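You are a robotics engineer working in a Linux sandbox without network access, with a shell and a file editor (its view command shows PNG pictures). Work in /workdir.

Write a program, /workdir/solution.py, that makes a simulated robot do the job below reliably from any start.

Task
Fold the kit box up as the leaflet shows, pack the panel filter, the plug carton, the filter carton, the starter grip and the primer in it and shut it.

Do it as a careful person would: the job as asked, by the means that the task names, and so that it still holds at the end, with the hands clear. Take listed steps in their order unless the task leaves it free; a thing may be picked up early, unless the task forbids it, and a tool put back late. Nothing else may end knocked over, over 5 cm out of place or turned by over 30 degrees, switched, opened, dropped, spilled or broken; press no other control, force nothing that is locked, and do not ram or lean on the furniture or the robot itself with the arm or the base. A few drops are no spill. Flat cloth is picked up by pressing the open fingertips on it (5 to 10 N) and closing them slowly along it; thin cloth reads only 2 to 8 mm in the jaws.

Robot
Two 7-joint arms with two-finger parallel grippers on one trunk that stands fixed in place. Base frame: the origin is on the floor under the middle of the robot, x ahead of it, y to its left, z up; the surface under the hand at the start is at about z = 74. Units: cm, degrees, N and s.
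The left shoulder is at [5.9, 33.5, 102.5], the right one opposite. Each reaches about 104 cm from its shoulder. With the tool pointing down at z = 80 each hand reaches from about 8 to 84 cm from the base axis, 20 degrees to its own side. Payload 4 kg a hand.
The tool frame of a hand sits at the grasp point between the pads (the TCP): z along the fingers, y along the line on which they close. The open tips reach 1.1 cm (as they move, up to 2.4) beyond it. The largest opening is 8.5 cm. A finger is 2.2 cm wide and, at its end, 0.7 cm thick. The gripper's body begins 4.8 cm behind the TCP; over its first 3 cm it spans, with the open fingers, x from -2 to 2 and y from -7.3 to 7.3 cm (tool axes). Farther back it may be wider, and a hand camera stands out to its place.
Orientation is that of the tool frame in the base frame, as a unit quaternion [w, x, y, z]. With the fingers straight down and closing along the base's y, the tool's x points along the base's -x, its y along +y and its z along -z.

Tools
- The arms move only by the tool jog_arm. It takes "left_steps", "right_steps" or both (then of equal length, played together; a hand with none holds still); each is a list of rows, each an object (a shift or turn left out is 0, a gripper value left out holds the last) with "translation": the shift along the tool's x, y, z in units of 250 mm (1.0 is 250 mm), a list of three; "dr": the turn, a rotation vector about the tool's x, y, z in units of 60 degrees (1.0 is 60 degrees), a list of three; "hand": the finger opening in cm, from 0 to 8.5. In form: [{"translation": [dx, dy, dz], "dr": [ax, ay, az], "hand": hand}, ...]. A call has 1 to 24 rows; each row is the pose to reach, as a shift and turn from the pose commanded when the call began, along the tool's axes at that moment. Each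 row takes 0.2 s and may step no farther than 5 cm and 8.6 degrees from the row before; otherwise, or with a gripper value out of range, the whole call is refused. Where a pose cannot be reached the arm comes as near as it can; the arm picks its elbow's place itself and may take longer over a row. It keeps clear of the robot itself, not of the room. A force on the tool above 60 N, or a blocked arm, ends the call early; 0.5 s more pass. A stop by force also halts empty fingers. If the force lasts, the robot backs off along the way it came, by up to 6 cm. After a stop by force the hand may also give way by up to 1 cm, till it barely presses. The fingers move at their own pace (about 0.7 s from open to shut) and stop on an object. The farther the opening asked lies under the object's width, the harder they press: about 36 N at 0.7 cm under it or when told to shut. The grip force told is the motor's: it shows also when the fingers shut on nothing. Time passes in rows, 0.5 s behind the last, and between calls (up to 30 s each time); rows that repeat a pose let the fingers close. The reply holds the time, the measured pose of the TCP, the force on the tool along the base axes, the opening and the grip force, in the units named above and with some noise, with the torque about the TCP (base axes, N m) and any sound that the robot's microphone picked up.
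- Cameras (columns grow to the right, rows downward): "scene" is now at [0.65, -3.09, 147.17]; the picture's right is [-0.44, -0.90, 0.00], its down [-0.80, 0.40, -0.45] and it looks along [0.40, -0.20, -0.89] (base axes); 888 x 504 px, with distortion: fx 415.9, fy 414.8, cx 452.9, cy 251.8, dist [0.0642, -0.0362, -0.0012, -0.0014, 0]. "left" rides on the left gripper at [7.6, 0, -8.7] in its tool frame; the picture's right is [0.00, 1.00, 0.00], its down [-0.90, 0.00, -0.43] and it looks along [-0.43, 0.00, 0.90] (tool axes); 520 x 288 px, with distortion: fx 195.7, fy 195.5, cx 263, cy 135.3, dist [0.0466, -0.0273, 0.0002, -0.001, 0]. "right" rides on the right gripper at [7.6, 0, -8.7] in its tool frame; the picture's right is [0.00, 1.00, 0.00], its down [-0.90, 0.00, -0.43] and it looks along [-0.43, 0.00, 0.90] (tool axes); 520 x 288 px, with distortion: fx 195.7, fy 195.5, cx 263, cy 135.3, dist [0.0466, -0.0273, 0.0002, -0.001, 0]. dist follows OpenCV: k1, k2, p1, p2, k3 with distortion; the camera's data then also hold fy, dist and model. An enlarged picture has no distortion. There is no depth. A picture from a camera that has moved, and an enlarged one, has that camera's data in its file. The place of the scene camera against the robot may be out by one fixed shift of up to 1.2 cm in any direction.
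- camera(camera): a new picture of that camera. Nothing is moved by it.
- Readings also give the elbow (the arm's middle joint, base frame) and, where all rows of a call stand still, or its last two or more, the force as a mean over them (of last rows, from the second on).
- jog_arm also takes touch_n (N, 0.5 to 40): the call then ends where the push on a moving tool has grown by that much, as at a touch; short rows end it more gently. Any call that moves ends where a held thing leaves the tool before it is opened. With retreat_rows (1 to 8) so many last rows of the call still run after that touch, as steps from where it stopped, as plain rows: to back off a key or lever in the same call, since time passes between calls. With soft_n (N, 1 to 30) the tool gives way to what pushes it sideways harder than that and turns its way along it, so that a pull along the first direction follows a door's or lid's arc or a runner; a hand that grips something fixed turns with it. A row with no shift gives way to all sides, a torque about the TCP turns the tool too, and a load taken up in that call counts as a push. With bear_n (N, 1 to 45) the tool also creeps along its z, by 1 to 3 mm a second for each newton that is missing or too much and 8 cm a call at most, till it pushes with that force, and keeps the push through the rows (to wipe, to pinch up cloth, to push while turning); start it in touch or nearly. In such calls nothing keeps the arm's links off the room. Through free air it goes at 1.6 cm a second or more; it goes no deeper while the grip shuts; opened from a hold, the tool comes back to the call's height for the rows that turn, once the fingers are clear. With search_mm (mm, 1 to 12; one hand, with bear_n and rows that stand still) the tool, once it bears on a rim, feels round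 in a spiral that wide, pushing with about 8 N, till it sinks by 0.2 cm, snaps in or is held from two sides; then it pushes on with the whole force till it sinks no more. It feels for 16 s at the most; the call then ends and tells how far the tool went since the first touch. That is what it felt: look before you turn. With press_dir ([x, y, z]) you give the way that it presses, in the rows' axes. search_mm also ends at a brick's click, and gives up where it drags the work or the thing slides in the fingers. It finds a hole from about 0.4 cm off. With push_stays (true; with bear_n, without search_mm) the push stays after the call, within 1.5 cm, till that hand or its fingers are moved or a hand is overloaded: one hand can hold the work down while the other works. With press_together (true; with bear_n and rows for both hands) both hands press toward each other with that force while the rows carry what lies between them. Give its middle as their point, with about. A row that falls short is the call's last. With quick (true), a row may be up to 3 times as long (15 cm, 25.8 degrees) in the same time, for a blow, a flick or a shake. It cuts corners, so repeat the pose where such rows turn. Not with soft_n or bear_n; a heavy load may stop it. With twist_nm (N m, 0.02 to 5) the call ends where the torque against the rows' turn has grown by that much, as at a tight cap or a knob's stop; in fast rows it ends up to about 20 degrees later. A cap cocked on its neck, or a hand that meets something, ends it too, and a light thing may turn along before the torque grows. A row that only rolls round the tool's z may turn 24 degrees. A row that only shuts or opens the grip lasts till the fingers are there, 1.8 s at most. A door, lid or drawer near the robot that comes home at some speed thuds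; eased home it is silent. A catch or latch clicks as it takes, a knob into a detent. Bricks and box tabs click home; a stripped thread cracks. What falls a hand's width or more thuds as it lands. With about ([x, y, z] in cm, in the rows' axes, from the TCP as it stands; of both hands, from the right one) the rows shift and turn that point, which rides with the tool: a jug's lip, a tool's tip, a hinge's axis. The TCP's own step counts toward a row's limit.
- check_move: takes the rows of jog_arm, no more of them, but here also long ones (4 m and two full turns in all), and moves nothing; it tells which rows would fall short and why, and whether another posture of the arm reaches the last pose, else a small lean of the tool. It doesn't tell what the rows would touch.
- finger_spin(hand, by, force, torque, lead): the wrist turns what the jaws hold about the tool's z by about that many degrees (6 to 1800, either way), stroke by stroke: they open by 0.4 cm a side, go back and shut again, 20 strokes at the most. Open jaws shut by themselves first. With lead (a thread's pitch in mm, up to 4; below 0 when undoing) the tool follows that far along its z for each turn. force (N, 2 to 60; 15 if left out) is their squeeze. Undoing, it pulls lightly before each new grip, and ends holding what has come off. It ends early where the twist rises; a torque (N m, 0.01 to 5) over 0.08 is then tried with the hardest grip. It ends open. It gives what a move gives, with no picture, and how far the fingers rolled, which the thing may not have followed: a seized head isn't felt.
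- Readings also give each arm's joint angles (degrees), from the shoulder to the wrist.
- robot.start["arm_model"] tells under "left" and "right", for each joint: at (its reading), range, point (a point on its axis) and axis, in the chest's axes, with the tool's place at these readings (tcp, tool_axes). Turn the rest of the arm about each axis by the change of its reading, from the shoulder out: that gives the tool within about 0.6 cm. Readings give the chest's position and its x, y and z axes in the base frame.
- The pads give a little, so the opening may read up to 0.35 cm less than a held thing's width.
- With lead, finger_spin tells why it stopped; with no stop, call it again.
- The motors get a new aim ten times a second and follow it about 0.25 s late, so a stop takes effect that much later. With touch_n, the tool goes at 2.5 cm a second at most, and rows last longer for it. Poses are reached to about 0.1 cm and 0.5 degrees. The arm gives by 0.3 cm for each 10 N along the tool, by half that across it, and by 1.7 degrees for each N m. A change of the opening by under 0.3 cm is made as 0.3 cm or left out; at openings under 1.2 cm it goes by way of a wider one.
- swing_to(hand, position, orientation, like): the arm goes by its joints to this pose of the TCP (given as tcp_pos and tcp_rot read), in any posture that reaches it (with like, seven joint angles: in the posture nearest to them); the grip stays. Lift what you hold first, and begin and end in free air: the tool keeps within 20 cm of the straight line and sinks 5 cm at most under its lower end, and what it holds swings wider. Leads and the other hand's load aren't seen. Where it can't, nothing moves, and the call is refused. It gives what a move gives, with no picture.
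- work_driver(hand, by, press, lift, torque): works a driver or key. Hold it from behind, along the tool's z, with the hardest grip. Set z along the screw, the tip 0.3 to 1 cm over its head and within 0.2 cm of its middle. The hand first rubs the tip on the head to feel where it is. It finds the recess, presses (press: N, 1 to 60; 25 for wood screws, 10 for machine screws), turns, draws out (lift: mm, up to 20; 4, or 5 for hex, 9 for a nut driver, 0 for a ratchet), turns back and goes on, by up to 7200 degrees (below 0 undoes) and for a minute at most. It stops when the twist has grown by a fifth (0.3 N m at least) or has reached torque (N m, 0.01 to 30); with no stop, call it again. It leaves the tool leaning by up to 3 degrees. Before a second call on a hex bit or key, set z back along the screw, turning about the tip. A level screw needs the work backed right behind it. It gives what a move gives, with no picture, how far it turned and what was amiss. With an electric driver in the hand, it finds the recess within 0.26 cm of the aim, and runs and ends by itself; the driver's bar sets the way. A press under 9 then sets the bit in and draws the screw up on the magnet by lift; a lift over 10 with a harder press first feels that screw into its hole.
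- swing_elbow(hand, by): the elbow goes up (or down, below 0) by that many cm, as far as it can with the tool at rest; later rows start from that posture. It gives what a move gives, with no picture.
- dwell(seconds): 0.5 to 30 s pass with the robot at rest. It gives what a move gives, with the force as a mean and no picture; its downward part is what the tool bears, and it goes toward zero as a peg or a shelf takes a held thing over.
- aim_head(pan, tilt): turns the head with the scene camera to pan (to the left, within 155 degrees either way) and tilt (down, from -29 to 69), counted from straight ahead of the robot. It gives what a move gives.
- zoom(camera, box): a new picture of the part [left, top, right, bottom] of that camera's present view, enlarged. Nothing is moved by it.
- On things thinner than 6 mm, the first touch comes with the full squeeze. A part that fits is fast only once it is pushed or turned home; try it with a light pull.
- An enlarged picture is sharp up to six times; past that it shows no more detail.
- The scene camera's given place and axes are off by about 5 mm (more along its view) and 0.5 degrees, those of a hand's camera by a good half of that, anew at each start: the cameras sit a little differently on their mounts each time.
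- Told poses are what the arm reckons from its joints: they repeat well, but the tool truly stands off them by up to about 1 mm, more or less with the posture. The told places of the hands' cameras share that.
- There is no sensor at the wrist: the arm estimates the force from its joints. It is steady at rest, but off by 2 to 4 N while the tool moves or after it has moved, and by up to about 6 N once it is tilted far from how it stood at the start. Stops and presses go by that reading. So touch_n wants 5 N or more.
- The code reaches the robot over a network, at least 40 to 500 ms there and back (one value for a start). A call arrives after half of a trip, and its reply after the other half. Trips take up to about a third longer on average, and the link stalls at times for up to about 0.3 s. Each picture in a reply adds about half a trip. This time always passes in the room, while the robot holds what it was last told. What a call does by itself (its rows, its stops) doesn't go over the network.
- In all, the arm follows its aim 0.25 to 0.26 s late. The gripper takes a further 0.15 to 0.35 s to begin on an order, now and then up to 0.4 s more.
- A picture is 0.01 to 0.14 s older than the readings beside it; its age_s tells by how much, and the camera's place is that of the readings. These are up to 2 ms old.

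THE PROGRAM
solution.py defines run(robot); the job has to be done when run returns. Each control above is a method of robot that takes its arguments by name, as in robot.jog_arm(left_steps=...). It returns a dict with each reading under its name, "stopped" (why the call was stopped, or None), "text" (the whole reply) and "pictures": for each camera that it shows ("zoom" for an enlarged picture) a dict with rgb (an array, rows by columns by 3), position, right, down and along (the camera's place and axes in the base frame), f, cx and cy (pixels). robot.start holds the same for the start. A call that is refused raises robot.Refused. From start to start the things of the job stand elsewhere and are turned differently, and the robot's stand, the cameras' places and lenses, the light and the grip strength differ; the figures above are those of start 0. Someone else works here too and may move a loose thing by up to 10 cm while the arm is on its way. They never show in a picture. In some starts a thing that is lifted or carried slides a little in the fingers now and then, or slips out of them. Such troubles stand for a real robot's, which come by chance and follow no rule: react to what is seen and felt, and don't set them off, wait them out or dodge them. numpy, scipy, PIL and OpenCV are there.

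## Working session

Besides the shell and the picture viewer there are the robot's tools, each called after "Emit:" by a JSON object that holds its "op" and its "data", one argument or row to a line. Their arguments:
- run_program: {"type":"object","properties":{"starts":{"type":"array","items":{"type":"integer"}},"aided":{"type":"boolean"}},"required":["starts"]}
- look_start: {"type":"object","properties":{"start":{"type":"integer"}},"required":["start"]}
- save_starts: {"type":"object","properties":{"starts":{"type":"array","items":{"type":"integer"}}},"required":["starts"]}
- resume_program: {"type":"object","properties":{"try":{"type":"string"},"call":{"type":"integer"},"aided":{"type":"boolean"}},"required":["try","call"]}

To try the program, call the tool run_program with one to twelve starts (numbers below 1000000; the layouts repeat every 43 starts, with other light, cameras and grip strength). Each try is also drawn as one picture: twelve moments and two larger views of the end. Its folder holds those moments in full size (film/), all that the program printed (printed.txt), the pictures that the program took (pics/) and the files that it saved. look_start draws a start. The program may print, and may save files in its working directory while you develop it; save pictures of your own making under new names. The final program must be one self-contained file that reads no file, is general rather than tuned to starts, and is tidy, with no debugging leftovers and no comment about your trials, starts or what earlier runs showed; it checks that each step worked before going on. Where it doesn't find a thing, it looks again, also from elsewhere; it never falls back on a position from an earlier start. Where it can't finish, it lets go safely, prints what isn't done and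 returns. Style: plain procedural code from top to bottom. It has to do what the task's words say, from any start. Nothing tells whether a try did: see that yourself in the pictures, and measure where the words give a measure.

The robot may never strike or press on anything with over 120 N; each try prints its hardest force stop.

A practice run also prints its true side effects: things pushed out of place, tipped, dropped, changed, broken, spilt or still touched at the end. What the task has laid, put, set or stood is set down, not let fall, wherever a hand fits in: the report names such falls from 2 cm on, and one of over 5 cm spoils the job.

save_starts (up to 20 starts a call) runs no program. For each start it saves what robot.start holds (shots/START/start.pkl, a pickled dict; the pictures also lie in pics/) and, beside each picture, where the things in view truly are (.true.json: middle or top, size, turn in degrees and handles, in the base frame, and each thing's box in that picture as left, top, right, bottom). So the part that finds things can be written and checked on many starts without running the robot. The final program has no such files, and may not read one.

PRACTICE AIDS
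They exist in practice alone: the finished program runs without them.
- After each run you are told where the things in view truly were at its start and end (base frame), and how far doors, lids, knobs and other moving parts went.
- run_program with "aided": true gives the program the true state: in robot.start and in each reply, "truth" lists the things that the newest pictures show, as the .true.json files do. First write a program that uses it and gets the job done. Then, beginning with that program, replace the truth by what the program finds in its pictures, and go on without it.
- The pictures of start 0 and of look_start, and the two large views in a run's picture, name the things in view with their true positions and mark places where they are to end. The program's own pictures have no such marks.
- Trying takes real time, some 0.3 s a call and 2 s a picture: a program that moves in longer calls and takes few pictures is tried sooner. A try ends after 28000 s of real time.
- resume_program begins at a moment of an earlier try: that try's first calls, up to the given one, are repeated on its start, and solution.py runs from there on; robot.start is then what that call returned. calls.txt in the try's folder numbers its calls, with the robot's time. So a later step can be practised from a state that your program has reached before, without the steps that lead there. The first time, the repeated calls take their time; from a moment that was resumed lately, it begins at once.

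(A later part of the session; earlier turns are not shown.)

```bash
cd /workdir; cat dev/f6_job.py
```

```text
# ---------------------------------------------------------------- making room for the work

def survey():
    """Find the blank, the parts, the leaflet and the table's edge, and true the cameras up on the blank."""
    move_both({hand: [(pose, 8.5) for pose in flight(hand, beside_table(hand), 22)] for hand in SIDE}, step=4.5)
    note(known['robot'].aim_head(pan=0, tilt=55))
    overview = look('scene')
    known['scene size'] = overview['light'].shape[::-1]
    known['box'] = search_box(overview, {}, np.arange(-180, 180, 4))
    known['leaflet'] = find_leaflet(overview)
    pictures = [look_closer(box_points(4))]
    x, y = np.clip(known['box'][:2], [44, -3], [53, 12])
    for side in (5, 185):
        move_both({hand: flight(hand, frame([x, y - 13 * SIDE[hand], TABLE + 23], headed(hand, side)), 21)
                   for hand in SIDE}, step=4.5, hold=2)
        pictures += [look(hand) for hand in SIDE]
    calibrate(pictures, known['box'])
    overview = prepared(overview, 'scene')
    known['leaflet'], known['edge'] = find_leaflet(overview), find_table_edge(overview)
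    look_for_parts(PARTS)


def between(start, goal, t):
    return np.asarray(start) + t * (np.asarray(goal) - start)


def choose_place(stage):
    """The place for the box that suits a stage of the work best, and the parts that are in the way to it."""
    here = known['box']
    grid = np.zeros((400, 400), np.uint8)
    frames = panel_frames(here, known['folds'])
    shapes = [carry(np.linalg.inv(on_table(here)) @ frames[name], at_height(panel[3], 0))[:, :2] for name, panel in PANELS.items()]
    shapes += [np.array([(s * x0, y0), (s * x1, y0), (s * x1, y1), (s * x0, y1)]) for x0, x1, y0, y1 in stage['spots'] for s in (-1, 1)]
    for shape in shapes:
        cv2.fillPoly(grid, [np.round(shape * 4 + 200).astype(np.int32)], 1)
    room = cv2.distanceTransform(1 - grid, cv2.DIST_L2, 5) / 4
    loose = [name for name in known['parts'] if name not in known['packed']]
    points = [part_points(name)[::3] for name in loose]
    owners = np.repeat(loose, [len(p) for p in points])
    points = np.vstack(points + [np.zeros((0, 3))])
    leaflet = cKDTree(known['leaflet'])
    balls = np.array([(s * x, y, z, r) for x, y, z, r in stage['balls'] for s in (-1, 1)])

    def in_the_way(place):
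        near = np.zeros(len(points), bool)
        for t in (0.25, 0.5, 0.75, 1):
            cells = np.clip(np.round(carry(np.linalg.inv(on_table(between(here, place, t))), points)[:, :2] * 4 + 200), 0, 399)
            near |= room[cells[:, 1].astype(int), cells[:, 0].astype(int)] < (0.6 if t == 1 else 0.3)
        return sorted(set(owners[near]))

    def drawbacks(place):
        pose = on_table(place)
        too_far = max(pick_one(np.linalg.norm(carry(pose, [s * x, y, z]) - shoulder(hand)) for hand, s in SIDE.items())
                      for (x, y, z), pick_one in stage['wrists']) - 72
        y, from_edge, from_robot = stage['front']
        too_near = max(known['edge'] + from_edge - carry(pose, [(-9.7, y, 0), (9.7, y, 0)])[:, 0].min(),
                       from_robot - carry(pose, [0, y, 0])[0])
        on_leaflet = (balls[:, 3] - leaflet.query(carry(pose, balls[:, :3]))[0]).max()
        return (5 * max(0, too_far) + 5 * max(0, too_near) + 3 * max(0, on_leaflet)
                + 0.6 * max(0, abs(place[2] + 90) - 10) + 0.5 * max(0, abs(place[1] - 5) - 9)
                + 0.1 * np.linalg.norm((place - here) * [1, 1, 0.3]) + 1.5 * (place is not here))

    places = [here] + [np.array([x, y, yaw]) for x in np.arange(40, 57.0) for y in range(-8, 19, 2) for yaw in range(-105, -74, 5)]
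    ranked = sorted(((drawbacks(place), place) for place in places), key=lambda pair: pair[0])[:400]
    place = min(ranked, key=lambda pair: pair[0] + 4 * len(in_the_way(pair[1])))[1]
    taken = np.argwhere(grid[::4, ::4])[:, ::-1] - 50.0
    return place, in_the_way(place), np.vstack([carry(on_table(between(here, place, t)), at_height(taken, 0))[:, :2] for t in (0, 0.5, 1)])


def slide_box(goal):
    """Press two fingertips on the box's floor and slide it along the table."""
    hand = 'left' if known['leaflet'][:, 1].mean() < 0 else 'right'
    travel(hand, tip([0, 0, 9], lean(), 6), 6)
    locate_box()
    start = known['box']
    move(hand, [tip([0, 0, z], lean(), 6) for z in (9, 3)])
    lower(hand, tip([0, 0, 0.7], lean(), 6))
    move(hand, [tip([0, 0, -0.4], lean(), 6, place) for place in (start, goal)], step=1, turn=3, hold=1)
    known['box'] = goal
    move(hand, [tip([0, 0, 1], lean(), 6)], step=0.5)
    park(hand)
    locate_box()


def make_room(stage):
    """Bring the box to where the arms can do this stage, after setting aside the parts that are in the way."""
    for _ in range(6):
        look_for_parts([name for name in PARTS if name not in known['packed']])
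        locate_box()
        place, in_the_way, taken = choose_place(STAGES[stage])
        if in_the_way:
            set_aside(in_the_way[0], taken)
        elif place is known['box']:
            return
        else:
            slide_box(place)
            if np.linalg.norm((known['box'] - place) * [1, 1, 0.3]) < 1:
                return
    raise RuntimeError('the box does not get to a place with room to work')


# ---------------------------------------------------------------- folding

def hold(hand, y, against=(0, 0), depth=1.6):
    """Pin the card to the table with closed fingers, leaning aside and braced against a push from one side."""
    s = SIDE[hand]
    axes = lean(-32 * s, 0, (s, 0, 0))
    point = np.array([2.5 * s, y, 0.88])
    travel(hand, tip(point + [0, 0, 9], axes), 0)
    locate_box()
    move(hand, [tip(point + [0, 0, z], axes) for z in (9, 0.6)], hold=2)
    idle = force(hand)
    for share in (0.5, 1, 1):
        move(hand, [tip(point - [0, 0, share * depth], axes)], step=0.6, hold=2)
        push = force(hand) - idle
        point[:2] += (push[:2] + 4 * share * np.array(against)) / 14
    known['holding'][hand] = y
    if not 10 < push[2] < 45:
        raise RuntimeError('the %s hand does not bear on the card as it should' % hand)


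def bend(hand, name, along, length, top, push):
    """Fold a panel up to the angle top with the back of a finger, from where it stands, and let it spring back."""
    _, point, direction, _ = PANELS[name]
    outward = np.array([-direction[1], direction[0], 0.0])
    origin = np.array([*point, 0.0]) + along * np.abs([*direction, 0])
    axes = lean(camera=(0, 1, 0) if outward[0] else (SIDE[hand], 0, 0))
    now = known['folds'].get(name, 0)

    def at(out, up):
        return tip(origin + outward * (out + 0.65) + [0, 0, up], axes)

    out, up = length * cos(now) + (0.55 if now < 8 else 1.0), max(0.8 * length * sin(now), 0) - 0.15
    travel(hand, at(out, 7), 0)
    move(hand, [at(out, up + 3.2)])
    lower(hand, at(out, up + 1.1))
    move(hand, [at(out, up + 1.1)], hold=1)
    origin -= np.clip(fingertip(hand) - (origin + outward * (out + 0.65) + [0, 0, up + 1.1]), -0.3, 0.3)
    move(hand, [at(out, up)], step=0.6, hold=2)
    idle = force(hand) @ outward
    rising = [at(length * cos(a) - (push if a <= 40 else 1.0), length * sin(a) - np.interp(a, [40, 80], [0.15, 0.4]))
              for a in [*range(0, min(top, 61), 10), *([70, top] if top < 95 else [])] if a >= now - 5]
    if now < 8:
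        move(hand, rising[:5], step=0.4, hold=2)
        if force(hand) @ outward - idle < 2:
            move(hand, [at(length + 1, 4), at(length + 1, 7)])
            return
        rising = rising[5:]
    radius = 0.78 * length
    over = [at(radius * cos(a) + 0.15 * sin(a), 0.15 + radius * sin(a) - 0.15 * cos(a))
            for a in ([*range(90, top, 15), top] if top >= 95 else [])]
    move(hand, rising + [at(0.1 * length, 0.8 * length)] * bool(over) + over, step=0.5, hold=2)
    away = 1.5 if over else 2.8
    move(hand, over[::-1] + [at(1.5, 0.85 * length), at(away, 0.85 * length), at(away, 7)], step=1.2)
    known['folds'][name] = 0.6 * (min(top, 160) - 13)


def fold_up(hand, name, along, length, top, least):
    """Fold a panel over until it stays at the least angle by itself."""
    for attempt in range(5):
        if measure_fold(name, 0, 110) >= least:
            return
        if attempt < 4:
            bend(hand, name, along, length, top, 1.0 + 0.15 * attempt + 0.2 * (length < 4.5))
            if name.endswith('side') and known['folds'][name] > 60:
                known['folds'].update({f'{hand} {end} ear': -33 for end in ('front', 'back')})
            park(hand)
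    raise RuntimeError('the %s does not stay up' % name)


def fold_sides():
    make_room('walls')
    for hand in ('right', 'left'):
        if known['folds'].get(hand + ' side', 0) < 72:
            hold(OTHER[hand], 0, against=(SIDE[hand], 0))
            fold_up(hand, hand + ' side', 0, 4.9, 168, 72)
            park(OTHER[hand])


def sweep_ear(hand, end):
    """Push an ear round the side's end, then open the fingers astride the side and sweep the ear flat against it."""
    s, e = SIDE[hand], 1 if end == 'back' else -1

    def at(out, beyond, tilt, z=1.0, width=0.0):
        return tip([s * (9.65 + out), e * (6.82 + beyond), z], rot([0, 1, 0], s * tilt) @ lean(), width), width

    def behind_ear(angle):
        gap = 1.25 * abs(cos(angle)) + 1.1 * abs(sin(angle)) + 0.15
        return at(0.2 - 3.9 * sin(angle) + gap * cos(angle), 3.9 * cos(angle) + gap * sin(angle),
                  np.interp(angle, [30, 90], [22, 0]))

    travel(hand, at(3.6, 0.3, 22, 8)[0], 0)
    move(hand, [at(3.6, 0.3, 22)])
    move(hand, [behind_ear(angle) for angle in range(-30, 61, 15)], step=1)
    move(hand, [at(-0.3, 3.3, 0, width=3)], step=0.7, hold=3)
    move(hand, [at(-0.3, -3.2, 0, width=3)], step=1, hold=1)
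    move(hand, [at(-0.3, 3.3, 0, width=3), at(-0.3, 3.6, 0, 8, 3)], step=1.5)
    known['folds'][f'{hand} {end} ear'] = 82


def fold_ears():
    for hand in ('left', 'right'):
        hold(OTHER[hand], 0)
        for attempt in range(4):
            picture = locate_box()
            for end in ('front', 'back'):
                name = f'{hand} {end} ear'
                known['folds'][name] = fold_angle(picture, name, np.arange(-45, 110, 2))
            undone = [end for end in ('front', 'back') if known['folds'][f'{hand} {end} ear'] < 68]
            if not undone:
                break
            if attempt == 3:
                raise RuntimeError('the %s ears do not stay in' % hand)
            for end in undone:
                sweep_ear(hand, end)
            park(hand)
        park(OTHER[hand])


def lift_front_wall(hand):
    """Pinch the standing inner wall and raise the front wall by it, so that a finger will get under it."""
    def at(angle, width):
        fold = np.array([-7.17 - 4.92 * cos(angle) - 0.64 * cos(angle + 3), 0.15 + 4.92 * sin(angle) + 0.64 * sin(angle + 3)])
        y, z = fold + 2.2 * np.array([sin(angle / 2), cos(angle / 2)])
        return tip([0, y, z], lean(0, -angle / 2, (SIDE[hand], 0, 0))), width

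    start = at(0, 0)[0]
    travel(hand, raised(start, 6), 4.5)
    move(hand, [start])
    grip(hand, 0)
    move(hand, [at(angle, 0) for angle in range(5, 56, 10)], step=0.6, hold=1)
    move(hand, [at(angle, 0) for angle in range(45, 24, -10)], step=0.8)
    grip(hand, 4.5, hold=0)
    move(hand, [known['aims'][hand] @ frame([0, 0, -6])])
    known['folds']['front wall'] = 25


def roll_front_wall(hand):
    """Stand the front wall up with one finger and roll the inner wall over the ears with the other."""
    def at(y, z, tilt, width=8.5):
        axes = lean(0, tilt, (SIDE[hand], 0, 0))
        return tip(np.array([0, y, z]) + axes[:, 1] * np.sign(axes[1, 1]) * width / 2, axes, width), width

    travel(hand, at(-14, 7, 30)[0], 8.5, hold=2)
    move(hand, [at(-13.5, 1, 30)], hold=1)
    move(hand, [at(-11.6, 1, 30), at(-10.9, 2, 32), at(-10.1, 2.9, 34), at(-9.1, 3.8, 36), at(-7.1, 4.5, 38)], step=0.5, hold=1)
    move(hand, [at(-7.1, 4.5, 38, width) for width in np.linspace(8.5, 3.5, 13)], hold=3)
    move(hand, [at(-7.4, 3.9, 30, 3.5), at(-7.4, 3, 18, 3.5)], step=0.4, turn=4, hold=1)
    move(hand, [at(-7.4, 2.6, 4, 3.5)], step=0.4, turn=4, hold=1)
    move(hand, [at(-7.35, 2.3, 0, width) for width in (3.1, 2.7, 2.3, 1.9)], step=0.4, hold=3)
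    move(hand, [at(-7.35, 2.2, 0, width) for width in (1.5, 0.9)], step=0.4, hold=4)


def press_tabs_home(hand):
    """Press on the top of the rolled wall, harder by steps, until both tabs have clicked."""
    s = SIDE[hand]
    axes = lean(-32 * s, 0, (s, 0, 0))
    move(hand, [tip(point, axes) for point in ([2.5 * s, 3, 3], [3 * s, 2, 9], [6 * s, -6.9, 8.5], [6 * s, -6.9, 6.8])], hold=2)
    idle = force(hand)
    for y, z in ((-6.8, 5.6), (-6.6, 4.9), (-6.5, 4.5), (-6.5, 4.2), (-6.4, 3.9), (-6.4, 3.7), (-6.4, 3.5)):
        move(hand, [tip([6 * s, y, z], axes)], step=0.3, hold=3)
        if known['clicks'] >= 2 or np.linalg.norm(force(hand) - idle) > 47:
            break
    move(hand, [tip([6 * s, -6.7, 6.8], axes)], step=0.6)


def fold_front_wall():
    hand = 'left' if carry(on_table(locate_box() and known['box']), [0, -26, 0])[1] > 0 else 'right'
    hold(OTHER[hand], 3, against=(0, -1), depth=1.8)
    if measure_fold('front wall', 0, 80) < 14:
        known['folds']['front wall'] = 0
        fold_up(hand, 'inner wall', 0, 4.72, 162, 62)
        lift_front_wall(hand)
        park(hand)
        if measure_fold('front wall', 0, 80) < 14:
            raise RuntimeError('the front wall does not stay off the table')
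    known['clicks'] = 0
    roll_front_wall(hand)
    press_tabs_home(OTHER[hand])
    grip(hand, 3.5)
    known['folds'].update({'front wall': 90, 'wall top': 90, 'inner wall': 90, 'left side': 89, 'right side': 89,
                           'left front ear': 90, 'right front ear': 90})
    park(*SIDE)
    if known['clicks'] < 2 or measure_fold('front wall', 0, 90) < 70:
        known['folds'].update({'front wall': 45, 'wall top': 20, 'inner wall': 75, 'left side': 80, 'right side': 80})
        raise RuntimeError('the tabs have not clicked home')
    known['folds']['front wall'] = 90


def tip_tray(hand):
    """Fold the back wall: with the lid pinned down, tip the tray up over that crease and let it spring back."""
    axes = lean(camera=(SIDE[hand], 0, 0))
    now = known['folds'].get('back wall', 0)

    def at(radius, angle):
        return tip([2 * SIDE[hand], 6.5 - radius * cos(angle), 0.1 + radius * sin(angle)], axes)

    arc = [at(np.interp(angle, [0, 40], [13.85, 13.6]), angle) for angle in np.arange(now, 96, 5)]
    travel(hand, raised(at(15.5, now), 7), 0)
    move(hand, [raised(at(15.5, now), 3.2)])
    lower(hand, raised(at(15.5, now), 0.2))
    move(hand, arc, step=0.8, hold=2)
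    move(hand, arc[::-1][:14] + [at(16, 30)], step=1.2)
    known['folds'].update({'back wall': 36, 'tipped': True})


def lower_tray(hand):
    """Press the tipped tray down flat, which raises the lid."""
    def at(angle):
        return tip([3 * SIDE[hand], 7.15 - 14 * cos(angle) + 5.1 * sin(angle), 0.15 + 14 * sin(angle) + 5.1 * cos(angle)], lean())

    start = known['folds']['back wall'] + 6
    travel(hand, raised(at(start), 4), 0)
    move(hand, [at(angle) for angle in np.linspace(start, 0, 9)], step=1, hold=2)
    move(hand, [raised(at(0), 5)])
    known['folds']['tipped'] = False
    park(hand)


def flap_hand():
    """The hand that reaches the far end of the lid more easily."""
    far_end = carry(on_table(known['box']), [0, 30, 0])
    return min(SIDE, key=lambda hand: np.linalg.norm(far_end - shoulder(hand)))


def fold_back_wall():
    if not known['folds'].get('tipped'):
        make_room('lid')
    holder = flap_hand()
    hold(holder, 20, against=(0, -1))
    for _ in range(3):
        tip_tray(OTHER[holder])
        park(OTHER[holder])
        if measure_fold('back wall', 0, 70) >= 28:
            return
    raise RuntimeError('the back wall does not stay folded')


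def fold_wings_and_flap():
    last = flap_hand()
    for hand in (OTHER[last], last):
        if OTHER[hand] not in known['holding']:
            hold(OTHER[hand], 20, against=(SIDE[hand], 0))
        if hand in known['holding']:
            park(hand)
        fold_up(hand, hand + ' wing', 20, 4.12, 175, 86)
    fold_up(last, 'flap', 4 * SIDE[last], 4.14, 86, 32)
    park(OTHER[last])


def set_tray_down():
    locate_box()
    lower_tray(OTHER[flap_hand()])
    if measure_fold('back wall', 0, 70) < 20:
        raise RuntimeError('the tray does not stay down')
    make_room('shutting')


# ---------------------------------------------------------------- shutting

def on_lid(wall, lid, out):
    """(Y, Z) on the lid's outer face, this far out from its crease, at these angles of the back wall and the lid."""
    return (np.array([7.15, 0.15]) + 4.9 * np.array([cos(wall), sin(wall)])
            + out * np.array([cos(wall + lid), sin(wall + lid)]) + 0.15 * np.array([sin(wall + lid), -cos(wall + lid)]))


def on_flap(lid, flap):
    """(Y, Z) on the flap's outer face, a little beyond its middle, with the back wall upright."""
    slope = 90 + lid + flap
    crease_line = on_lid(90, lid, 13.26) - 0.15 * np.array([sin(90 + lid), -cos(90 + lid)])
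    return crease_line + 2.3 * np.array([cos(slope), sin(slope)]) + 0.15 * np.array([sin(slope), -cos(slope)])


def shut_lid():
    """One hand swings the lid over while the other steadies the tray; then they tuck the flap in and press the lid home."""
    pusher = flap_hand()
    tucker, s = OTHER[pusher], SIDE[pusher]
    park(*SIDE)
    locate_box()

    def steadying(z):
        return tip([-6.5 * s, -7, z], lean(45 * s, 24, (-s, 0, 0)))

    def pushing(point, x=0.0):
        return tip([x * s, point[0] + 1.1, point[1]], lean(-25 * s))

    def swinging(angle):
        if angle <= 90:
            return pushing(on_lid(angle, 0, 13.26) - [0, 2])
        return pushing(on_lid(90, angle - 90, np.interp(angle, [115, 145], [11, 8.5])) + [0, 0.25])

    def tucking(lid, flap, dy=0.0, dz=0.0):
        y, z = on_flap(lid, flap)
        return tip([-4 * s, y - 1.1 + dy, z + 0.15 + dz], lean(15 * s))

    def bracing(y, z):
        return tip([0, y, z], lean(), 7), 7

    travel(tucker, steadying(10), 0)
    locate_box()
    move(tucker, [steadying(10), steadying(6.8)], hold=1)
    move(tucker, [steadying(4.9)], step=0.5, hold=2)
    lid_points = carry(np.linalg.inv(on_table(known['box'])), box_points())
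    back, top = lid_points[:, 1].max() + 2, lid_points[:, 2].max()
    first = known['folds']['back wall'] + known['folds'].get('lid', 0) - 6
    travel(pusher, pushing([min(back, 20), top + 2], 18), 0)
    move(pusher, [pushing([back, top + 2], 6), pushing([back, on_lid(first, 0, 13.26)[1] - 1.5]), swinging(first)])
    move(pusher, [swinging(angle) for angle in [*np.arange(first, 90, 6), 90, *range(95, 141, 5), 146]], step=1.2, hold=2)
    known['folds'].update({'back wall': 90, 'lid': 56, 'left back ear': 90, 'right back ear': 90})
    move(tucker, [steadying(6.5)], step=0.5)
    move(tucker, [steadying(6.5) @ frame([0, 0, -9])])
    move(pusher, [swinging(150)], step=1, hold=2)
    known['folds']['lid'] = 58
    locate_box()
    travel(tucker, tip([-14 * s, -9, 16], lean(15 * s)), height=13)
    move(tucker, [tucking(60, 46, dz=3)])
    move(tucker, [tucking(60, 46), tucking(62, 52)], step=0.6, hold=1)
    move(pusher, [raised(known['aims'][pusher], 5), bracing(9.5, 14), bracing(9.5, 2.5)])
    move(pusher, [bracing(8.4, 2.5)], step=0.5, hold=1)
    for lid, flap in ((63, 75), (64, 90), (66, 102), (66, 115), (70, 114), (74, 112), (78, 110)):
        move(tucker, [tucking(lid, flap)], step=0.4, hold=2)
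    move(tucker, [tucking(78, 110, dz=-1.1)], step=0.4, hold=2)
    move(pusher, [bracing(9.5, 2.5), bracing(9.5, 9), (pushing([4.9, 11], 3), 0), pushing(on_lid(90, 78, 7.5) + [0, 2.25], 3)])
    move(pusher, [pushing(on_lid(90, 79, 7.5) + [0, 0.15], 3)], step=0.4, hold=1)
    move(tucker, [tucking(78, 110, dz=0.1), tucking(78, 110, -2.2, 0.2)], step=0.4, hold=1)
    move(pusher, [pushing(on_lid(90, 90, 7.5) - [0, 0.15], 3)], step=0.4, hold=3)
    move(pusher, [raised(known['aims'][pusher], 2.5)], step=0.4)
    known['folds'].update({'lid': 90, 'flap': 90, 'left wing': 90, 'right wing': 90})
    park(*SIDE)
    if measure_fold('lid', 0, 94) < 84:
        raise RuntimeError('the lid does not stay shut')


# ---------------------------------------------------------------- the job

def let_go():
    """Set down what is carried, ease off whatever is pressed or pinched, and take both hands clear."""
    known['aims'] = {hand: measured(hand) for hand in SIDE}
    if known['carried']:
        hand, name, held = known['carried']
        known['carried'] = None
        if in_hand(hand, name, held):
            put(hand, name, held, free_place(name, np.append(measured(hand)[:2, 3], 0), np.zeros((0, 2))))
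    for hand in SIDE:
        if 0.15 < opening(hand) < 3 and known['reading'][hand + '_finger_force'] > 10:
            grip(hand, opening(hand) + 1.5)
    for hand in sorted(SIDE, key=lambda hand: hand in known['holding']):
        park(hand, where=beside_table)


STEPS = [('find the blank and the parts', survey), ('fold the sides up', fold_sides), ('fold the ears in', fold_ears),
         ('roll the front wall in', fold_front_wall), ('fold the back wall', fold_back_wall),
         ('fold the wings and the flap', fold_wings_and_flap), ('set the tray down', set_tray_down),
         *((f'pack the {name}', partial(pack, name)) for name in SLOTS), ('shut the lid', shut_lid)]


def begin(robot):
    known.update(robot=robot, reading=robot.start, clicks=0, mounts={camera: np.zeros(6) for camera in ('scene', *SIDE)},
                 greys={}, views={}, folds={}, parts={}, packed=[], holding={}, carried=None,
                 leaflet=np.array([[200.0, 0, TABLE]]))
    known['aims'] = {hand: measured(hand) for hand in SIDE}


def work_through(steps):
    for number, (what, step) in enumerate(steps):
        for _ in range(4):
            try:
                step()
                break
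            except (RuntimeError, known['robot'].Refused) as trouble:
                print(f'Trouble on the way to {what}: {trouble}.')
                try:
                    let_go()
                except (RuntimeError, known['robot'].Refused) as trouble:
                    print(f'Trouble letting go: {trouble}.')
        else:
            print('Not done: ' + '; '.join(what for what, _ in steps[number:]) + '.')
            return
    print('The kit box is folded, packed and shut.')


def run(robot):
    begin(robot)
    work_through(STEPS)
```

Emit:
{"op": "run_program", "data": {
  "starts": [6],
  "aided": true
}}

```text
start 6: the program ran to its end; ended at 297 s after 143 calls; force stops 0; side effects: none; picture: runs/038_start6/film.png
truly, at the start (base frame, cm): kit box middle [52.3, 0.2, 74.1], turned -94.0 degrees; panel filter middle [47.8, 22.6, 75.0], turned 95.0 degrees; kit box inside top [52.5, 0.2, 74.3], turned -94.0 degrees; plug carton middle [40.5, 37.8, 75.1], turned 4.0 degrees; filter carton middle [60.1, -32.9, 75.1], turned 4.0 degrees; starter grip middle [47.1, -21.7, 74.9], turned -60.0 degrees; primer middle [54.0, 28.0, 75.1], turned 152.0 degrees; kit box right side middle [51.4, -11.9, 74.1], turned to 0.0 degrees (shut 90.0, open 0.0); kit box right front ear middle [41.7, -11.1, 74.1], turned to -0.0 degrees (shut 90.0, open 0.0); kit box left front ear middle [43.5, 13.0, 74.1], turned to -0.0 degrees (shut 90.0, open 0.0); kit box right back ear middle [61.0, -12.6, 74.1], turned to 0.0 degrees (shut 90.0, open 0.0); kit box left side middle [53.2, 12.3, 74.1], turned to 0.0 degrees (shut 90.0, open 0.0); kit box left back ear middle [62.7, 11.6, 74.1], turned to 0.0 degrees (shut 90.0, open 0.0); kit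 box right lid wing middle [70.5, -12.2, 74.1], turned to 0.0 degrees (shut 90.0, open 0.0); kit box front wall middle [42.7, 0.9, 74.1], turned to -0.0 degrees (shut 90.0, open 0.0); kit box back wall middle [61.9, -0.5, 74.1], turned to -0.0 degrees (shut 90.0, open 0.0)
truly, at the end (base frame, cm): kit box middle [52.0, 0.0, 74.2], turned -95.0 degrees; panel filter middle [47.8, 22.6, 75.0], turned 95.0 degrees; kit box inside top [52.2, 0.0, 74.3], turned -95.0 degrees; plug carton middle [40.5, 37.8, 75.1], turned 4.0 degrees; filter carton middle [60.1, -32.9, 75.1], turned 4.0 degrees; starter grip middle [47.1, -21.7, 74.9], turned -60.0 degrees; primer middle [54.0, 28.0, 75.1], turned 152.0 degrees
truly, parts that move: kit box right side turns from 90 (shut) to 0 (open) degrees: 0 at the start, 0 to 150.3 on the way, 88.9 at the end; kit box right front ear turns from 90 (shut) to 0 (open) degrees: -0 at the start, -38.7 to 157.5 on the way, 89.6 at the end; kit box left front ear turns from 90 (shut) to 0 (open) degrees: -0 at the start, -38.3 to 156.2 on the way, 89.6 at the end; kit box right back ear turns from 90 (shut) to 0 (open) degrees: 0 at the start, -38.7 to 157.9 on the way, 81.4 at the end; kit box left side turns from 90 (shut) to 0 (open) degrees: 0 at the start, 0 to 150.2 on the way, 88.9 at the end; kit box left back ear turns from 90 (shut) to 0 (open) degrees: 0 at the start, -38.2 to 156.2 on the way, 81.5 at the end; kit box right lid wing turns from 90 (shut) to 0 (open) degrees: 0 at the start, 0 to 0 on the way, 0 at the end; kit box front wall turns from 90 (shut) to 0 (open) degrees: -0 at the start, -0 to 91.3 on the way, 89.5 at the end
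141 Trouble on the way to roll the front wall in: the tabs have not clicked home.
143 stopped by harness
143 end t=297
```

```bash
cd /workdir; cut -c1-200 runs/038_start6/log.txt | grep -v '   \. \(travel\|park\|survey\)' | head -170
```

```text
0 === STEP 0 find the blank and the parts t=0
5    . s/survey l[-12.9, -1.4, 22.0] F[-1.0, 0.0, 0.0] w8.51/0 r[13.0, 1.3, 22.0] F[-1.0, 0.0, -2.0] w8.51/0
8    . s/survey l[-12.9, -1.4, 22.0] F[-0.0, -0.0, 0.0] w8.51/0 r[12.9, 1.3, 22.0] F[-1.0, 0.0, -1.0] w8.51/0
9    . s/survey l[-12.9, -1.4, 22.0] F[-2.0, 1.0, 0.0] w8.51/0 r[12.9, 1.3, 22.0] F[-3.0, 0.0, -1.0] w8.51/0
11 CAL {'scene': [-0.1, -1.07, 0.16, -0.32, -0.33, -0.0], 'left': [-0.33, 0.35, 0.21, 0.33, 0.02, 0.22], 'right': [0.14, 0.52, -0.39, -0.02, -0.06, 0.17]}
12    . look_for_parts/park l[-46.2, -22.8, 25.0] F[-2.0, 1.0, 1.0] w8.51/0 r[49.5, -15.7, 25.0] F[-1.0, 0.0, -2.0] w8.51/0
13 PART plug carton scene z0 err 0.31 -0.4 tilt 0
13 === STEP 1 fold the sides up t=21
14    . look_for_parts/park l[-46.2, -22.9, 25.0] F[-2.0, 1.0, 1.0] w8.51/0 r[49.5, -15.7, 25.0] F[-2.0, 1.0, -2.0] w8.51/0
15 PART plug carton scene z0 err 0.29 -0.7 tilt 0
16 LOC [52.3, 0.2, -94.3] err[0.0, -0.0, 0.1] yaw-0.3 | 
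16 PLACE [52.3, 0.2, -94.3] -> [52.3, 0.2, -94.3] [] edge 33.25
17    . hold/travel l[-2.5, -0.1, 9.8] F[-2.0, -1.0, 2.0] w0.0/32
18 LOC [52.3, 0.2, -94.3] err[-0.0, -0.0, 0.1] yaw-0.3 | 
19    . fold_sides/hold l[-2.5, -0.1, 1.5] F[-3.0, -0.0, 1.0] w0.0/32
20    . fold_sides/hold l[-2.4, -0.0, 0.8] F[-5.0, -5.0, 15.0] w0.0/32
21    . fold_sides/hold l[-2.4, -0.0, 0.8] F[-6.0, -3.0, 26.0] w0.0/32
22    . fold_sides/hold l[-2.4, -0.1, 0.8] F[-6.0, -1.0, 26.0] w0.0/32
23 LOC [52.3, 0.2, -94.3] err[0.0, -0.0, 0.1] yaw-0.3 | 
23 ANG right side 0.0 true 0.0
24    . bend/travel l[-2.4, -0.1, 0.8] F[-5.0, -1.0, 26.0] w0.0/31 r[15.7, -0.1, 7.0] F[-1.0, -0.0, -1.0] w0.0/34
25    . fold_up/bend l[-2.4, -0.1, 0.8] F[-6.0, -1.0, 26.0] w0.0/32 r[15.7, -0.0, 3.1] F[-1.0, 1.0, -2.0] w0.0/34
26    . bend/lower l[-2.4, -0.1, 0.8] F[-6.0, -1.0, 26.0] w0.0/32 r[15.7, -0.1, 1.0] F[-0.0, -0.0, -0.0] w0.0/34
27    . fold_up/bend l[-2.4, -0.1, 0.8] F[-6.0, -1.0, 26.0] w0.0/31 r[15.7, -0.0, 1.0] F[-1.0, -0.0, -1.0] w0.0/34
28    . fold_up/bend l[-2.4, -0.1, 0.8] F[-5.0, -1.0, 26.0] w0.0/32 r[15.7, -0.0, 0.0] F[-1.0, -0.0, 4.0] w0.0/33
29    . fold_up/bend l[-2.4, -0.1, 0.8] F[-6.0, -1.0, 26.0] w0.0/32 r[13.9, 0.1, 3.1] F[10.0, 0.0, 2.0] w0.0/33
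30    . fold_up/bend l[-2.4, -0.1, 0.8] F[-5.0, -0.0, 25.0] w0.0/31 r[6.6, 0.1, 2.1] F[5.0, -5.0, 18.0] w0.0/34
31    . fold_up/bend l[-2.4, -0.1, 0.8] F[-6.0, -1.0, 26.0] w0.0/31 r[11.8, -0.0, 7.0] F[-2.0, -0.0, -1.0] w0.0/34
32    . fold_up/park l[-2.4, -0.1, 0.8] F[-6.0, -1.0, 26.0] w0.0/32 r[24.0, -6.0, 15.6] F[-2.0, 2.0, -2.0] w0.0/34
33 LOC [52.3, 0.2, -94.3] err[0.0, -0.0, 0.1] yaw-0.3 | rs=80 rbe=-28
33 ANG right side 80.0 true 80.2
34    . fold_sides/park l[-24.0, -6.0, 15.7] F[-1.0, 1.0, 1.0] w0.0/32
35    . hold/travel r[2.4, -0.0, 9.9] F[-2.0, 0.0, -1.0] w0.0/34
36 LOC [52.1, 0.2, -94.2] err[-0.1, -0.1, -0.0] yaw-0.2 | rs=80 rbe=-28 rfe=-28
37    . fold_sides/hold r[2.5, -0.0, 1.5] F[-0.0, 0.0, -1.0] w0.0/34
38    . fold_sides/hold r[2.4, 0.0, 0.8] F[1.0, -2.0, 10.0] w0.0/32
39    . fold_sides/hold r[2.4, 0.0, 0.8] F[4.0, -3.0, 24.0] w0.0/32
40    . fold_sides/hold r[2.4, 0.0, 0.8] F[2.0, -0.0, 24.0] w0.0/32
41 LOC [52.2, 0.3, -94.2] err[-0.0, -0.0, 0.1] yaw-0.2 | rs=80 rbe=-28 rfe=-28
41 ANG left side 0.0 true 0.0
42    . bend/travel l[-15.7, -0.1, 7.0] F[-1.0, 1.0, 1.0] w0.0/32 r[2.4, 0.0, 0.8] F[2.0, -0.0, 24.0] w0.0/32
43    . fold_up/bend l[-15.7, -0.1, 3.0] F[-0.0, 1.0, 1.0] w0.0/32 r[2.4, 0.0, 0.8] F[2.0, 0.0, 23.0] w0.0/32
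44    . bend/lower l[-15.7, -0.1, 1.0] F[-1.0, 0.0, 1.0] w0.0/32 r[2.4, 0.0, 0.8] F[2.0, 0.0, 24.0] w0.0/32
45    . fold_up/bend l[-15.7, -0.1, 1.0] F[-1.0, 0.0, 1.0] w0.0/32 r[2.4, 0.0, 0.8] F[2.0, 0.0, 24.0] w0.0/32
46    . fold_up/bend l[-15.8, 0.0, 0.0] F[-0.0, -1.0, 4.0] w0.0/32 r[2.4, 0.0, 0.8] F[2.0, 0.0, 24.0] w0.0/32
47    . fold_up/bend l[-14.0, 0.1, 3.0] F[-13.0, -1.0, 4.0] w0.0/32 r[2.4, 0.0, 0.8] F[2.0, 0.0, 24.0] w0.0/32
48    . fold_up/bend l[-6.6, 0.1, 2.2] F[-4.0, -4.0, 19.0] w0.0/32 r[2.4, 0.0, 0.8] F[2.0, 1.0, 23.0] w0.0/33
49    . fold_up/bend l[-11.8, 0.0, 6.9] F[-1.0, 0.0, -0.0] w0.0/32 r[2.4, 0.0, 0.8] F[2.0, 0.0, 24.0] w0.0/32
50    . fold_up/park l[-24.0, -6.0, 15.6] F[-2.0, 1.0, 0.0] w0.0/32 r[2.4, 0.0, 0.8] F[2.0, 0.0, 24.0] w0.0/32
51 LOC [52.2, 0.3, -94.2] err[-0.0, -0.0, 0.1] yaw-0.2 | rs=80 rbe=-28 rfe=-28 ls=80 lbe=-27
51 ANG left side 80.0 true 80.0
52    . fold_sides/park r[24.0, -6.0, 15.7] F[-1.0, 0.0, -3.0] w0.0/33
52 === STEP 2 fold the ears in t=102
53    . hold/travel r[2.4, -0.0, 9.9] F[-1.0, 1.0, -2.0] w0.0/34
54 LOC [52.1, 0.2, -94.2] err[-0.0, 0.0, -0.0] yaw-0.2 | rs=80 rbe=-28 rfe=-28 ls=80 lbe=-27
55    . fold_ears/hold r[2.5, -0.0, 1.5] F[-2.0, 0.0, -2.0] w0.0/34
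56    . fold_ears/hold r[2.5, 0.0, 0.8] F[1.0, -1.0, 11.0] w0.0/32
57    . fold_ears/hold r[2.5, 0.0, 0.8] F[1.0, -2.0, 24.0] w0.0/32
58    . fold_ears/hold r[2.5, 0.0, 0.8] F[-3.0, 0.0, 22.0] w0.0/32
59 LOC [52.1, 0.2, -94.2] err[-0.0, -0.1, 0.1] yaw-0.2 | rs=80 rbe=-28 rfe=-28 ls=80 lbe=-27
59 ANG left front ear -27.0 true None
59 ANG left back ear -27.0 true -27.1
60    . sweep_ear/travel l[-13.2, -7.0, 8.0] F[-1.0, -0.0, 0.0] w0.0/32 r[2.5, 0.0, 0.8] F[-3.0, 1.0, 22.0] w0.0/32
61    . fold_ears/sweep_ear l[-13.2, -7.1, 1.0] F[-2.0, 0.0, -0.0] w0.0/32 r[2.5, 0.0, 0.8] F[-3.0, 0.0, 22.0] w0.0/32
62    . fold_ears/sweep_ear l[-7.2, -10.2, 1.0] F[-3.0, 0.0, 1.0] w0.0/32 r[2.5, 0.0, 0.8] F[-3.0, 0.0, 22.0] w0.0/32
63    . fold_ears/sweep_ear l[-9.3, -10.1, 1.1] F[0.0, -0.0, 4.0] w3.0/1 r[2.5, 0.0, 0.8] F[-3.0, 1.0, 22.0] w0.0/32
64    . fold_ears/sweep_ear l[-9.3, -3.6, 1.0] F[-0.0, 1.0, -0.0] w3.0/0 r[2.5, 0.0, 0.8] F[-3.0, 1.0, 22.0] w0.0/32
65    . fold_ears/sweep_ear l[-9.3, -10.4, 8.0] F[-2.0, -0.0, 0.0] w3.0/0 r[2.5, 0.0, 0.8] F[-3.0, 0.0, 22.0] w0.0/32
66    . sweep_ear/travel l[-13.2, 7.0, 7.9] F[-2.0, -1.0, 0.0] w0.0/33 r[2.5, 0.0, 0.8] F[-3.0, 0.0, 22.0] w0.0/32
67    . fold_ears/sweep_ear l[-13.2, 7.0, 1.0] F[-0.0, 0.0, 0.0] w0.0/34 r[2.5, 0.0, 0.8] F[-3.0, 1.0, 22.0] w0.0/32
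68    . fold_ears/sweep_ear l[-7.3, 10.3, 1.0] F[-2.0, 2.0, 0.0] w0.0/34 r[2.5, 0.0, 0.8] F[-3.0, 0.0, 21.0] w0.0/32
69    . fold_ears/sweep_ear l[-9.2, 10.2, 1.1] F[0.0, 3.0, 2.0] w3.0/0 r[2.5, 0.0, 0.8] F[-3.0, 1.0, 22.0] w0.0/32
70    . fold_ears/sweep_ear l[-9.3, 3.5, 1.0] F[0.0, 1.0, 1.0] w3.0/0 r[2.5, 0.0, 0.8] F[-3.0, 0.0, 22.0] w0.0/32
71    . fold_ears/sweep_ear l[-9.3, 10.4, 8.0] F[-1.0, 1.0, 0.0] w3.0/0 r[2.5, 0.0, 0.8] F[-3.0, 1.0, 22.0] w0.0/32
72    . fold_ears/park l[-23.9, -6.0, 15.7] F[-1.0, 1.0, -1.0] w3.0/0 r[2.5, 0.0, 0.8] F[-3.0, 1.0, 22.0] w0.0/32
73 LOC [52.1, 0.2, -94.2] err[-0.0, 0.0, 0.1] yaw-0.2 | rs=80 rbe=-28 rfe=-28 lfe=82 lbe=82 ls=78
73 ANG left front ear 83.0 true 81.6
73 ANG left back ear 79.0 true 81.6
74    . fold_ears/park r[24.0, -6.0, 15.7] F[-1.0, 1.0, -2.0] w0.0/34
75    . hold/travel l[-2.4, -0.0, 9.9] F[-2.0, 1.0, 0.0] w0.0/34
76 LOC [51.9, -0.0, -94.3] err[0.0, -0.0, -0.0] yaw-0.3 | ls=78 lbe=82 lfe=82 rs=80 rbe=-28
77    . fold_ears/hold l[-2.4, 0.0, 1.4] F[-1.0, 1.0, -0.0] w0.0/34
78    . fold_ears/hold l[-2.4, 0.1, 0.8] F[-4.0, -4.0, 15.0] w0.0/32
79    . fold_ears/hold l[-2.4, 0.1, 0.8] F[-2.0, -2.0, 26.0] w0.0/32
80    . fold_ears/hold l[-2.4, 0.1, 0.8] F[-0.0, 0.0, 25.0] w0.0/32
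81 LOC [52.0, -0.0, -94.3] err[-0.0, -0.0, 0.1] yaw-0.3 | ls=78 lfe=82 lbe=82 rs=80 rbe=-28
81 ANG right front ear -27.0 true None
81 ANG right back ear -27.0 true -27.7
82    . sweep_ear/travel l[-2.4, 0.0, 0.8] F[-1.0, 0.0, 26.0] w0.0/32 r[13.2, -7.2, 8.0] F[-1.0, 1.0, -2.0] w0.0/34
83    . fold_ears/sweep_ear l[-2.4, 0.0, 0.8] F[-1.0, 0.0, 26.0] w0.0/32 r[13.2, -7.2, 1.0] F[-1.0, 2.0, -2.0] w0.0/34
84    . fold_ears/sweep_ear l[-2.4, 0.0, 0.8] F[-0.0, 0.0, 25.0] w0.0/32 r[7.4, -10.3, 1.0] F[0.0, -1.0, -3.0] w0.0/34
85    . fold_ears/sweep_ear l[-2.4, 0.0, 0.8] F[-0.0, 0.0, 25.0] w0.0/32 r[9.3, -10.1, 1.1] F[-1.0, -2.0, 0.0] w3.0/0
86    . fold_ears/sweep_ear l[-2.4, 0.0, 0.8] F[-0.0, 0.0, 25.0] w0.0/32 r[9.4, -3.6, 1.1] F[-1.0, -1.0, -1.0] w3.0/1
87    . fold_ears/sweep_ear l[-2.4, 0.0, 0.8] F[-0.0, 0.0, 25.0] w0.0/32 r[9.3, -10.5, 8.1] F[-2.0, 0.0, -3.0] w3.0/0
88    . sweep_ear/travel l[-2.4, 0.0, 0.8] F[-1.0, 0.0, 25.0] w0.0/32 r[13.3, 7.1, 8.0] F[-2.0, 2.0, -3.0] w0.0/33
89    . fold_ears/sweep_ear l[-2.4, 0.0, 0.8] F[-1.0, 0.0, 26.0] w0.0/32 r[13.2, 7.1, 1.0] F[-1.0, -0.0, -1.0] w0.0/34
90    . fold_ears/sweep_ear l[-2.4, 0.0, 0.8] F[-1.0, 0.0, 25.0] w0.0/32 r[7.3, 10.3, 1.0] F[0.0, -0.0, -1.0] w0.0/34
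91    . fold_ears/sweep_ear l[-2.4, 0.0, 0.8] F[-0.0, 0.0, 25.0] w0.0/32 r[9.4, 10.1, 1.1] F[-2.0, 2.0, 1.0] w3.0/1
92    . fold_ears/sweep_ear l[-2.4, 0.0, 0.8] F[-0.0, 0.0, 25.0] w0.0/31 r[9.3, 3.5, 0.9] F[-0.0, 1.0, -1.0] w3.0/0
93    . fold_ears/sweep_ear l[-2.4, 0.0, 0.8] F[-0.0, 0.0, 25.0] w0.0/32 r[9.3, 10.3, 8.0] F[-1.0, -1.0, -1.0] w3.0/0
94    . fold_ears/park l[-2.4, 0.0, 0.8] F[-0.0, 0.0, 25.0] w0.0/32 r[24.0, -6.0, 15.7] F[-2.0, 0.0, -1.0] w3.0/0
95 LOC [51.9, -0.0, -94.3] err[-0.1, -0.0, 0.1] yaw-0.3 | ls=78 lfe=82 lbe=82 rfe=82 rbe=82 rs=77
95 ANG right front ear 83.0 true 81.8
95 ANG right back ear 79.0 true 81.9
96    . fold_ears/park l[-23.9, -5.9, 15.6] F[0.0, -0.0, 0.0] w0.0/34
96 === STEP 3 roll the front wall in t=194
97 LOC [51.7, 0.2, -94.2] err[0.0, -0.0, -0.0] yaw-0.2 | ls=78 rs=77 lfe=82 rfe=82 lbe=82 rbe=82
98    . hold/travel r[2.5, 3.0, 10.0] F[-1.0, -1.0, -2.0] w0.0/34
99 LOC [51.7, 0.2, -94.1] err[0.0, 0.0, -0.0] yaw-0.1 | rbe=82 rs=77 rfe=82 lbe=82 ls=78 lfe=82
100    . fold_front_wall/hold r[2.5, 3.0, 1.5] F[-2.0, -1.0, -3.0] w0.0/34
101    . fold_front_wall/hold r[2.5, 3.0, 0.8] F[3.0, -2.0, 12.0] w0.0/32
102    . fold_front_wall/hold r[2.5, 3.0, 0.8] F[1.0, -3.0, 25.0] w0.0/32
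103    . fold_front_wall/hold r[2.5, 3.0, 0.8] F[-4.0, 3.0, 21.0] w0.0/32
104 LOC [51.8, 0.2, -94.2] err[-0.0, 0.0, 0.1] yaw-0.2 | rbe=82 rs=77 rfe=82 lbe=82 ls=78 lfe=82
104 ANG front wall 0.0 true 0.0
105 LOC [51.8, 0.2, -94.1] err[-0.0, 0.0, 0.1] yaw-0.1 | rbe=82 rs=77 rfe=82 lbe=82 ls=78 lfe=82
105 ANG inner wall 0.0 true None
106    . bend/travel l[0.1, -18.6, 7.0] F[-0.0, 1.0, -0.0] w0.0/34 r[2.5, 3.0, 0.8] F[-4.0, 3.0, 21.0] w0.0/32
107    . fold_up/bend l[0.0, -18.7, 3.0] F[-1.0, 1.0, 0.0] w0.0/34 r[2.5, 3.0, 0.9] F[-4.0, 3.0, 21.0] w0.0/32
108    . bend/lower l[0.0, -18.7, 0.9] F[-1.0, 1.0, 0.0] w0.0/34 r[2.5, 3.0, 0.9] F[-4.0, 3.0, 22.0] w0.0/31
109    . fold_up/bend l[0.0, -18.7, 1.0] F[-1.0, 1.0, 0.0] w0.0/34 r[2.5, 3.0, 0.9] F[-3.0, 3.0, 22.0] w0.0/32
110    . fold_up/bend l[0.1, -18.6, 0.0] F[-0.0, 1.0, 4.0] w0.0/34 r[2.5, 3.0, 0.9] F[-3.0, 3.0, 22.0] w0.0/32
111    . fold_up/bend l[-0.1, -16.9, 2.8] F[-3.0, -14.0, 3.0] w0.0/34 r[2.6, 3.1, 0.8] F[-2.0, 5.0, 21.0] w0.0/33
112    . fold_up/bend l[0.0, -9.9, 1.5] F[-0.0, -1.0, 3.0] w0.0/34 r[2.6, 3.1, 0.8] F[-2.0, 4.0, 21.0] w0.0/32
113    . fold_up/bend l[0.0, -14.8, 7.0] F[-2.0, 1.0, -0.0] w0.0/34 r[2.6, 3.1, 0.8] F[-2.0, 4.0, 22.0] w0.0/32
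114    . fold_up/park l[-24.0, -6.0, 15.6] F[-1.0, 1.0, -0.0] w0.0/34 r[2.6, 3.1, 0.8] F[-2.0, 4.0, 21.0] w0.0/32
115 LOC [51.9, 0.1, -95.0] err[0.0, -0.0, 0.1] yaw0.0 | rbe=82 rs=77 rfe=82 lbe=82 ls=78 lfe=82 wt=6
115 ANG inner wall 66.0 true None
116    . lift_front_wall/travel l[0.0, -12.8, 8.7] F[-1.0, 0.0, -0.0] w4.48/0 r[2.5, 3.0, 0.8] F[-2.0, 4.0, 22.0] w0.0/32
117    . fold_front_wall/lift_front_wall l[0.0, -12.8, 2.7] F[-1.0, 1.0, 1.0] w4.48/0 r[2.5, 3.0, 0.8] F[-2.0, 4.0, 22.0] w0.0/32
118    . lift_front_wall/grip l[0.0, -12.8, 2.5] F[-1.0, 0.0, 4.0] w0.27/36 r[2.5, 3.0, 0.8] F[-2.0, 4.0, 21.0] w0.0/32
119    . fold_front_wall/lift_front_wall l[0.1, -9.5, 6.6] F[-1.0, -3.0, -1.0] w0.27/37 r[2.5, 2.9, 0.8] F[-1.0, 3.0, 22.0] w0.0/32
120    . fold_front_wall/lift_front_wall l[0.1, -11.7, 4.8] F[-1.0, -0.0, 1.0] w0.27/37 r[2.6, 2.9, 0.8] F[-1.0, 3.0, 22.0] w0.0/32
121    . lift_front_wall/grip l[0.1, -11.7, 4.9] F[-1.0, 1.0, 0.0] w4.48/0 r[2.6, 2.9, 0.8] F[-1.0, 3.0, 22.0] w0.0/31
122    . fold_front_wall/lift_front_wall l[0.0, -10.4, 10.8] F[-0.0, -0.0, -0.0] w4.48/0 r[2.6, 2.9, 0.8] F[-1.0, 3.0, 22.0] w0.0/32
123    . fold_front_wall/park l[-24.0, -6.1, 15.9] F[-1.0, 0.0, 1.0] w4.48/0 r[2.6, 2.9, 0.8] F[-1.0, 3.0, 22.0] w0.0/32
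124 LOC [51.8, -0.0, -94.8] err[-0.1, -0.0, 0.1] yaw0.2 | rbe=82 rs=77 rfe=82 lbe=82 fw=24 ls=78 lfe=82 iw=74
124 ANG front wall 24.0 true 23.5
125    . roll_front_wall/travel l[0.1, -10.4, 9.1] F[-2.0, 2.0, 1.0] w8.47/0 r[2.5, 3.0, 0.8] F[-0.0, 2.0, 22.0] w0.0/32
126    . fold_front_wall/roll_front_wall l[0.0, -9.8, 3.2] F[-1.0, 2.0, -1.0] w8.47/0 r[2.5, 3.0, 0.8] F[0.0, 2.0, 22.0] w0.0/32
127    . fold_front_wall/roll_front_wall l[0.1, -4.1, 7.0] F[-2.0, -7.0, -3.0] w8.55/2 r[2.5, 3.0, 0.8] F[-1.0, 4.0, 22.0] w0.0/32
128    . fold_front_wall/roll_front_wall l[0.0, -5.9, 5.6] F[-3.0, -3.0, -2.0] w3.61/3 r[2.5, 3.1, 0.8] F[-1.0, 5.0, 21.0] w0.0/32
129    . fold_front_wall/roll_front_wall l[0.1, -5.3, 4.9] F[-7.0, -3.0, 20.0] w3.72/6 r[2.5, 3.1, 0.9] F[-1.0, 5.0, 21.0] w0.0/32
130    . fold_front_wall/roll_front_wall l[0.1, -5.4, 4.0] F[-5.0, -5.0, 19.0] w3.76/10 r[2.5, 3.1, 0.9] F[-0.0, 5.0, 21.0] w0.0/32
131    . fold_front_wall/roll_front_wall l[0.1, -6.0, 3.7] F[-4.0, -3.0, 21.0] w2.43/22 r[2.5, 3.0, 0.9] F[-1.0, 5.0, 21.0] w0.0/32
132    . fold_front_wall/roll_front_wall l[0.1, -6.2, 3.6] F[-3.0, 1.0, 20.0] w1.98/31 r[2.5, 3.0, 0.9] F[-0.0, 4.0, 21.0] w0.0/32
133    . fold_front_wall/press_tabs_home r[6.0, -6.9, 6.9] F[-2.0, 1.0, -2.0] w0.0/34
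134    . fold_front_wall/press_tabs_home r[6.0, -6.8, 6.1] F[1.0, -3.0, 7.0] w0.0/34
135   TXT stopped in row 6 (left hand): the held thing left the tool; the commanded pose is now the measured one
135    . fold_front_wall/press_tabs_home r[6.0, -6.7, 6.0] F[0.0, -1.0, 0.0] w0.0/34
136   TXT stopped in row 1 (left hand): the held thing left the tool; the commanded pose is now the measured one
136    . fold_front_wall/press_tabs_home r[6.0, -6.6, 6.1] F[-1.0, 1.0, -1.0] w0.0/34
137   TXT heard: click, click
137    . fold_front_wall/press_tabs_home r[6.0, -6.5, 5.8] F[4.0, -6.0, 30.0] w0.0/32
138    . fold_front_wall/press_tabs_home r[6.0, -6.7, 6.8] F[-1.0, -0.0, -4.0] w0.0/34
139    . fold_front_wall/grip l[0.1, -6.8, 2.3] F[-1.0, 1.0, -1.0] w3.5/0 r[6.0, -6.7, 6.7] F[-1.0, -0.0, -4.0] w0.0/34
140    . fold_front_wall/park l[-24.0, -6.1, 15.7] F[-1.0, 0.0, -0.0] w3.5/0 r[24.0, -6.0, 15.6] F[-0.0, 2.0, -2.0] w0.0/34
141 LOC [52.0, -0.0, -94.9] err[-0.0, -0.0, -0.0] yaw0.1 | ls=89 rs=89 lfe=90 rfe=90 lbe=82 rbe=81 wt=79 iw=100 fw=90
141 ANG front wall 62.0 true 89.5
141 PRINT Trouble on the way to roll the front wall in: the tabs have not clicked home.
142    . let_go/park l[-46.3, -23.0, 23.8] F[-1.0, 0.0, 0.0] w3.5/0
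143    . let_go/park r[49.4, -14.7, 23.6] F[1.0, -0.0, -2.0] w0.0/34
143 PRINT stopped by harness
143 PRINT end t=297
```

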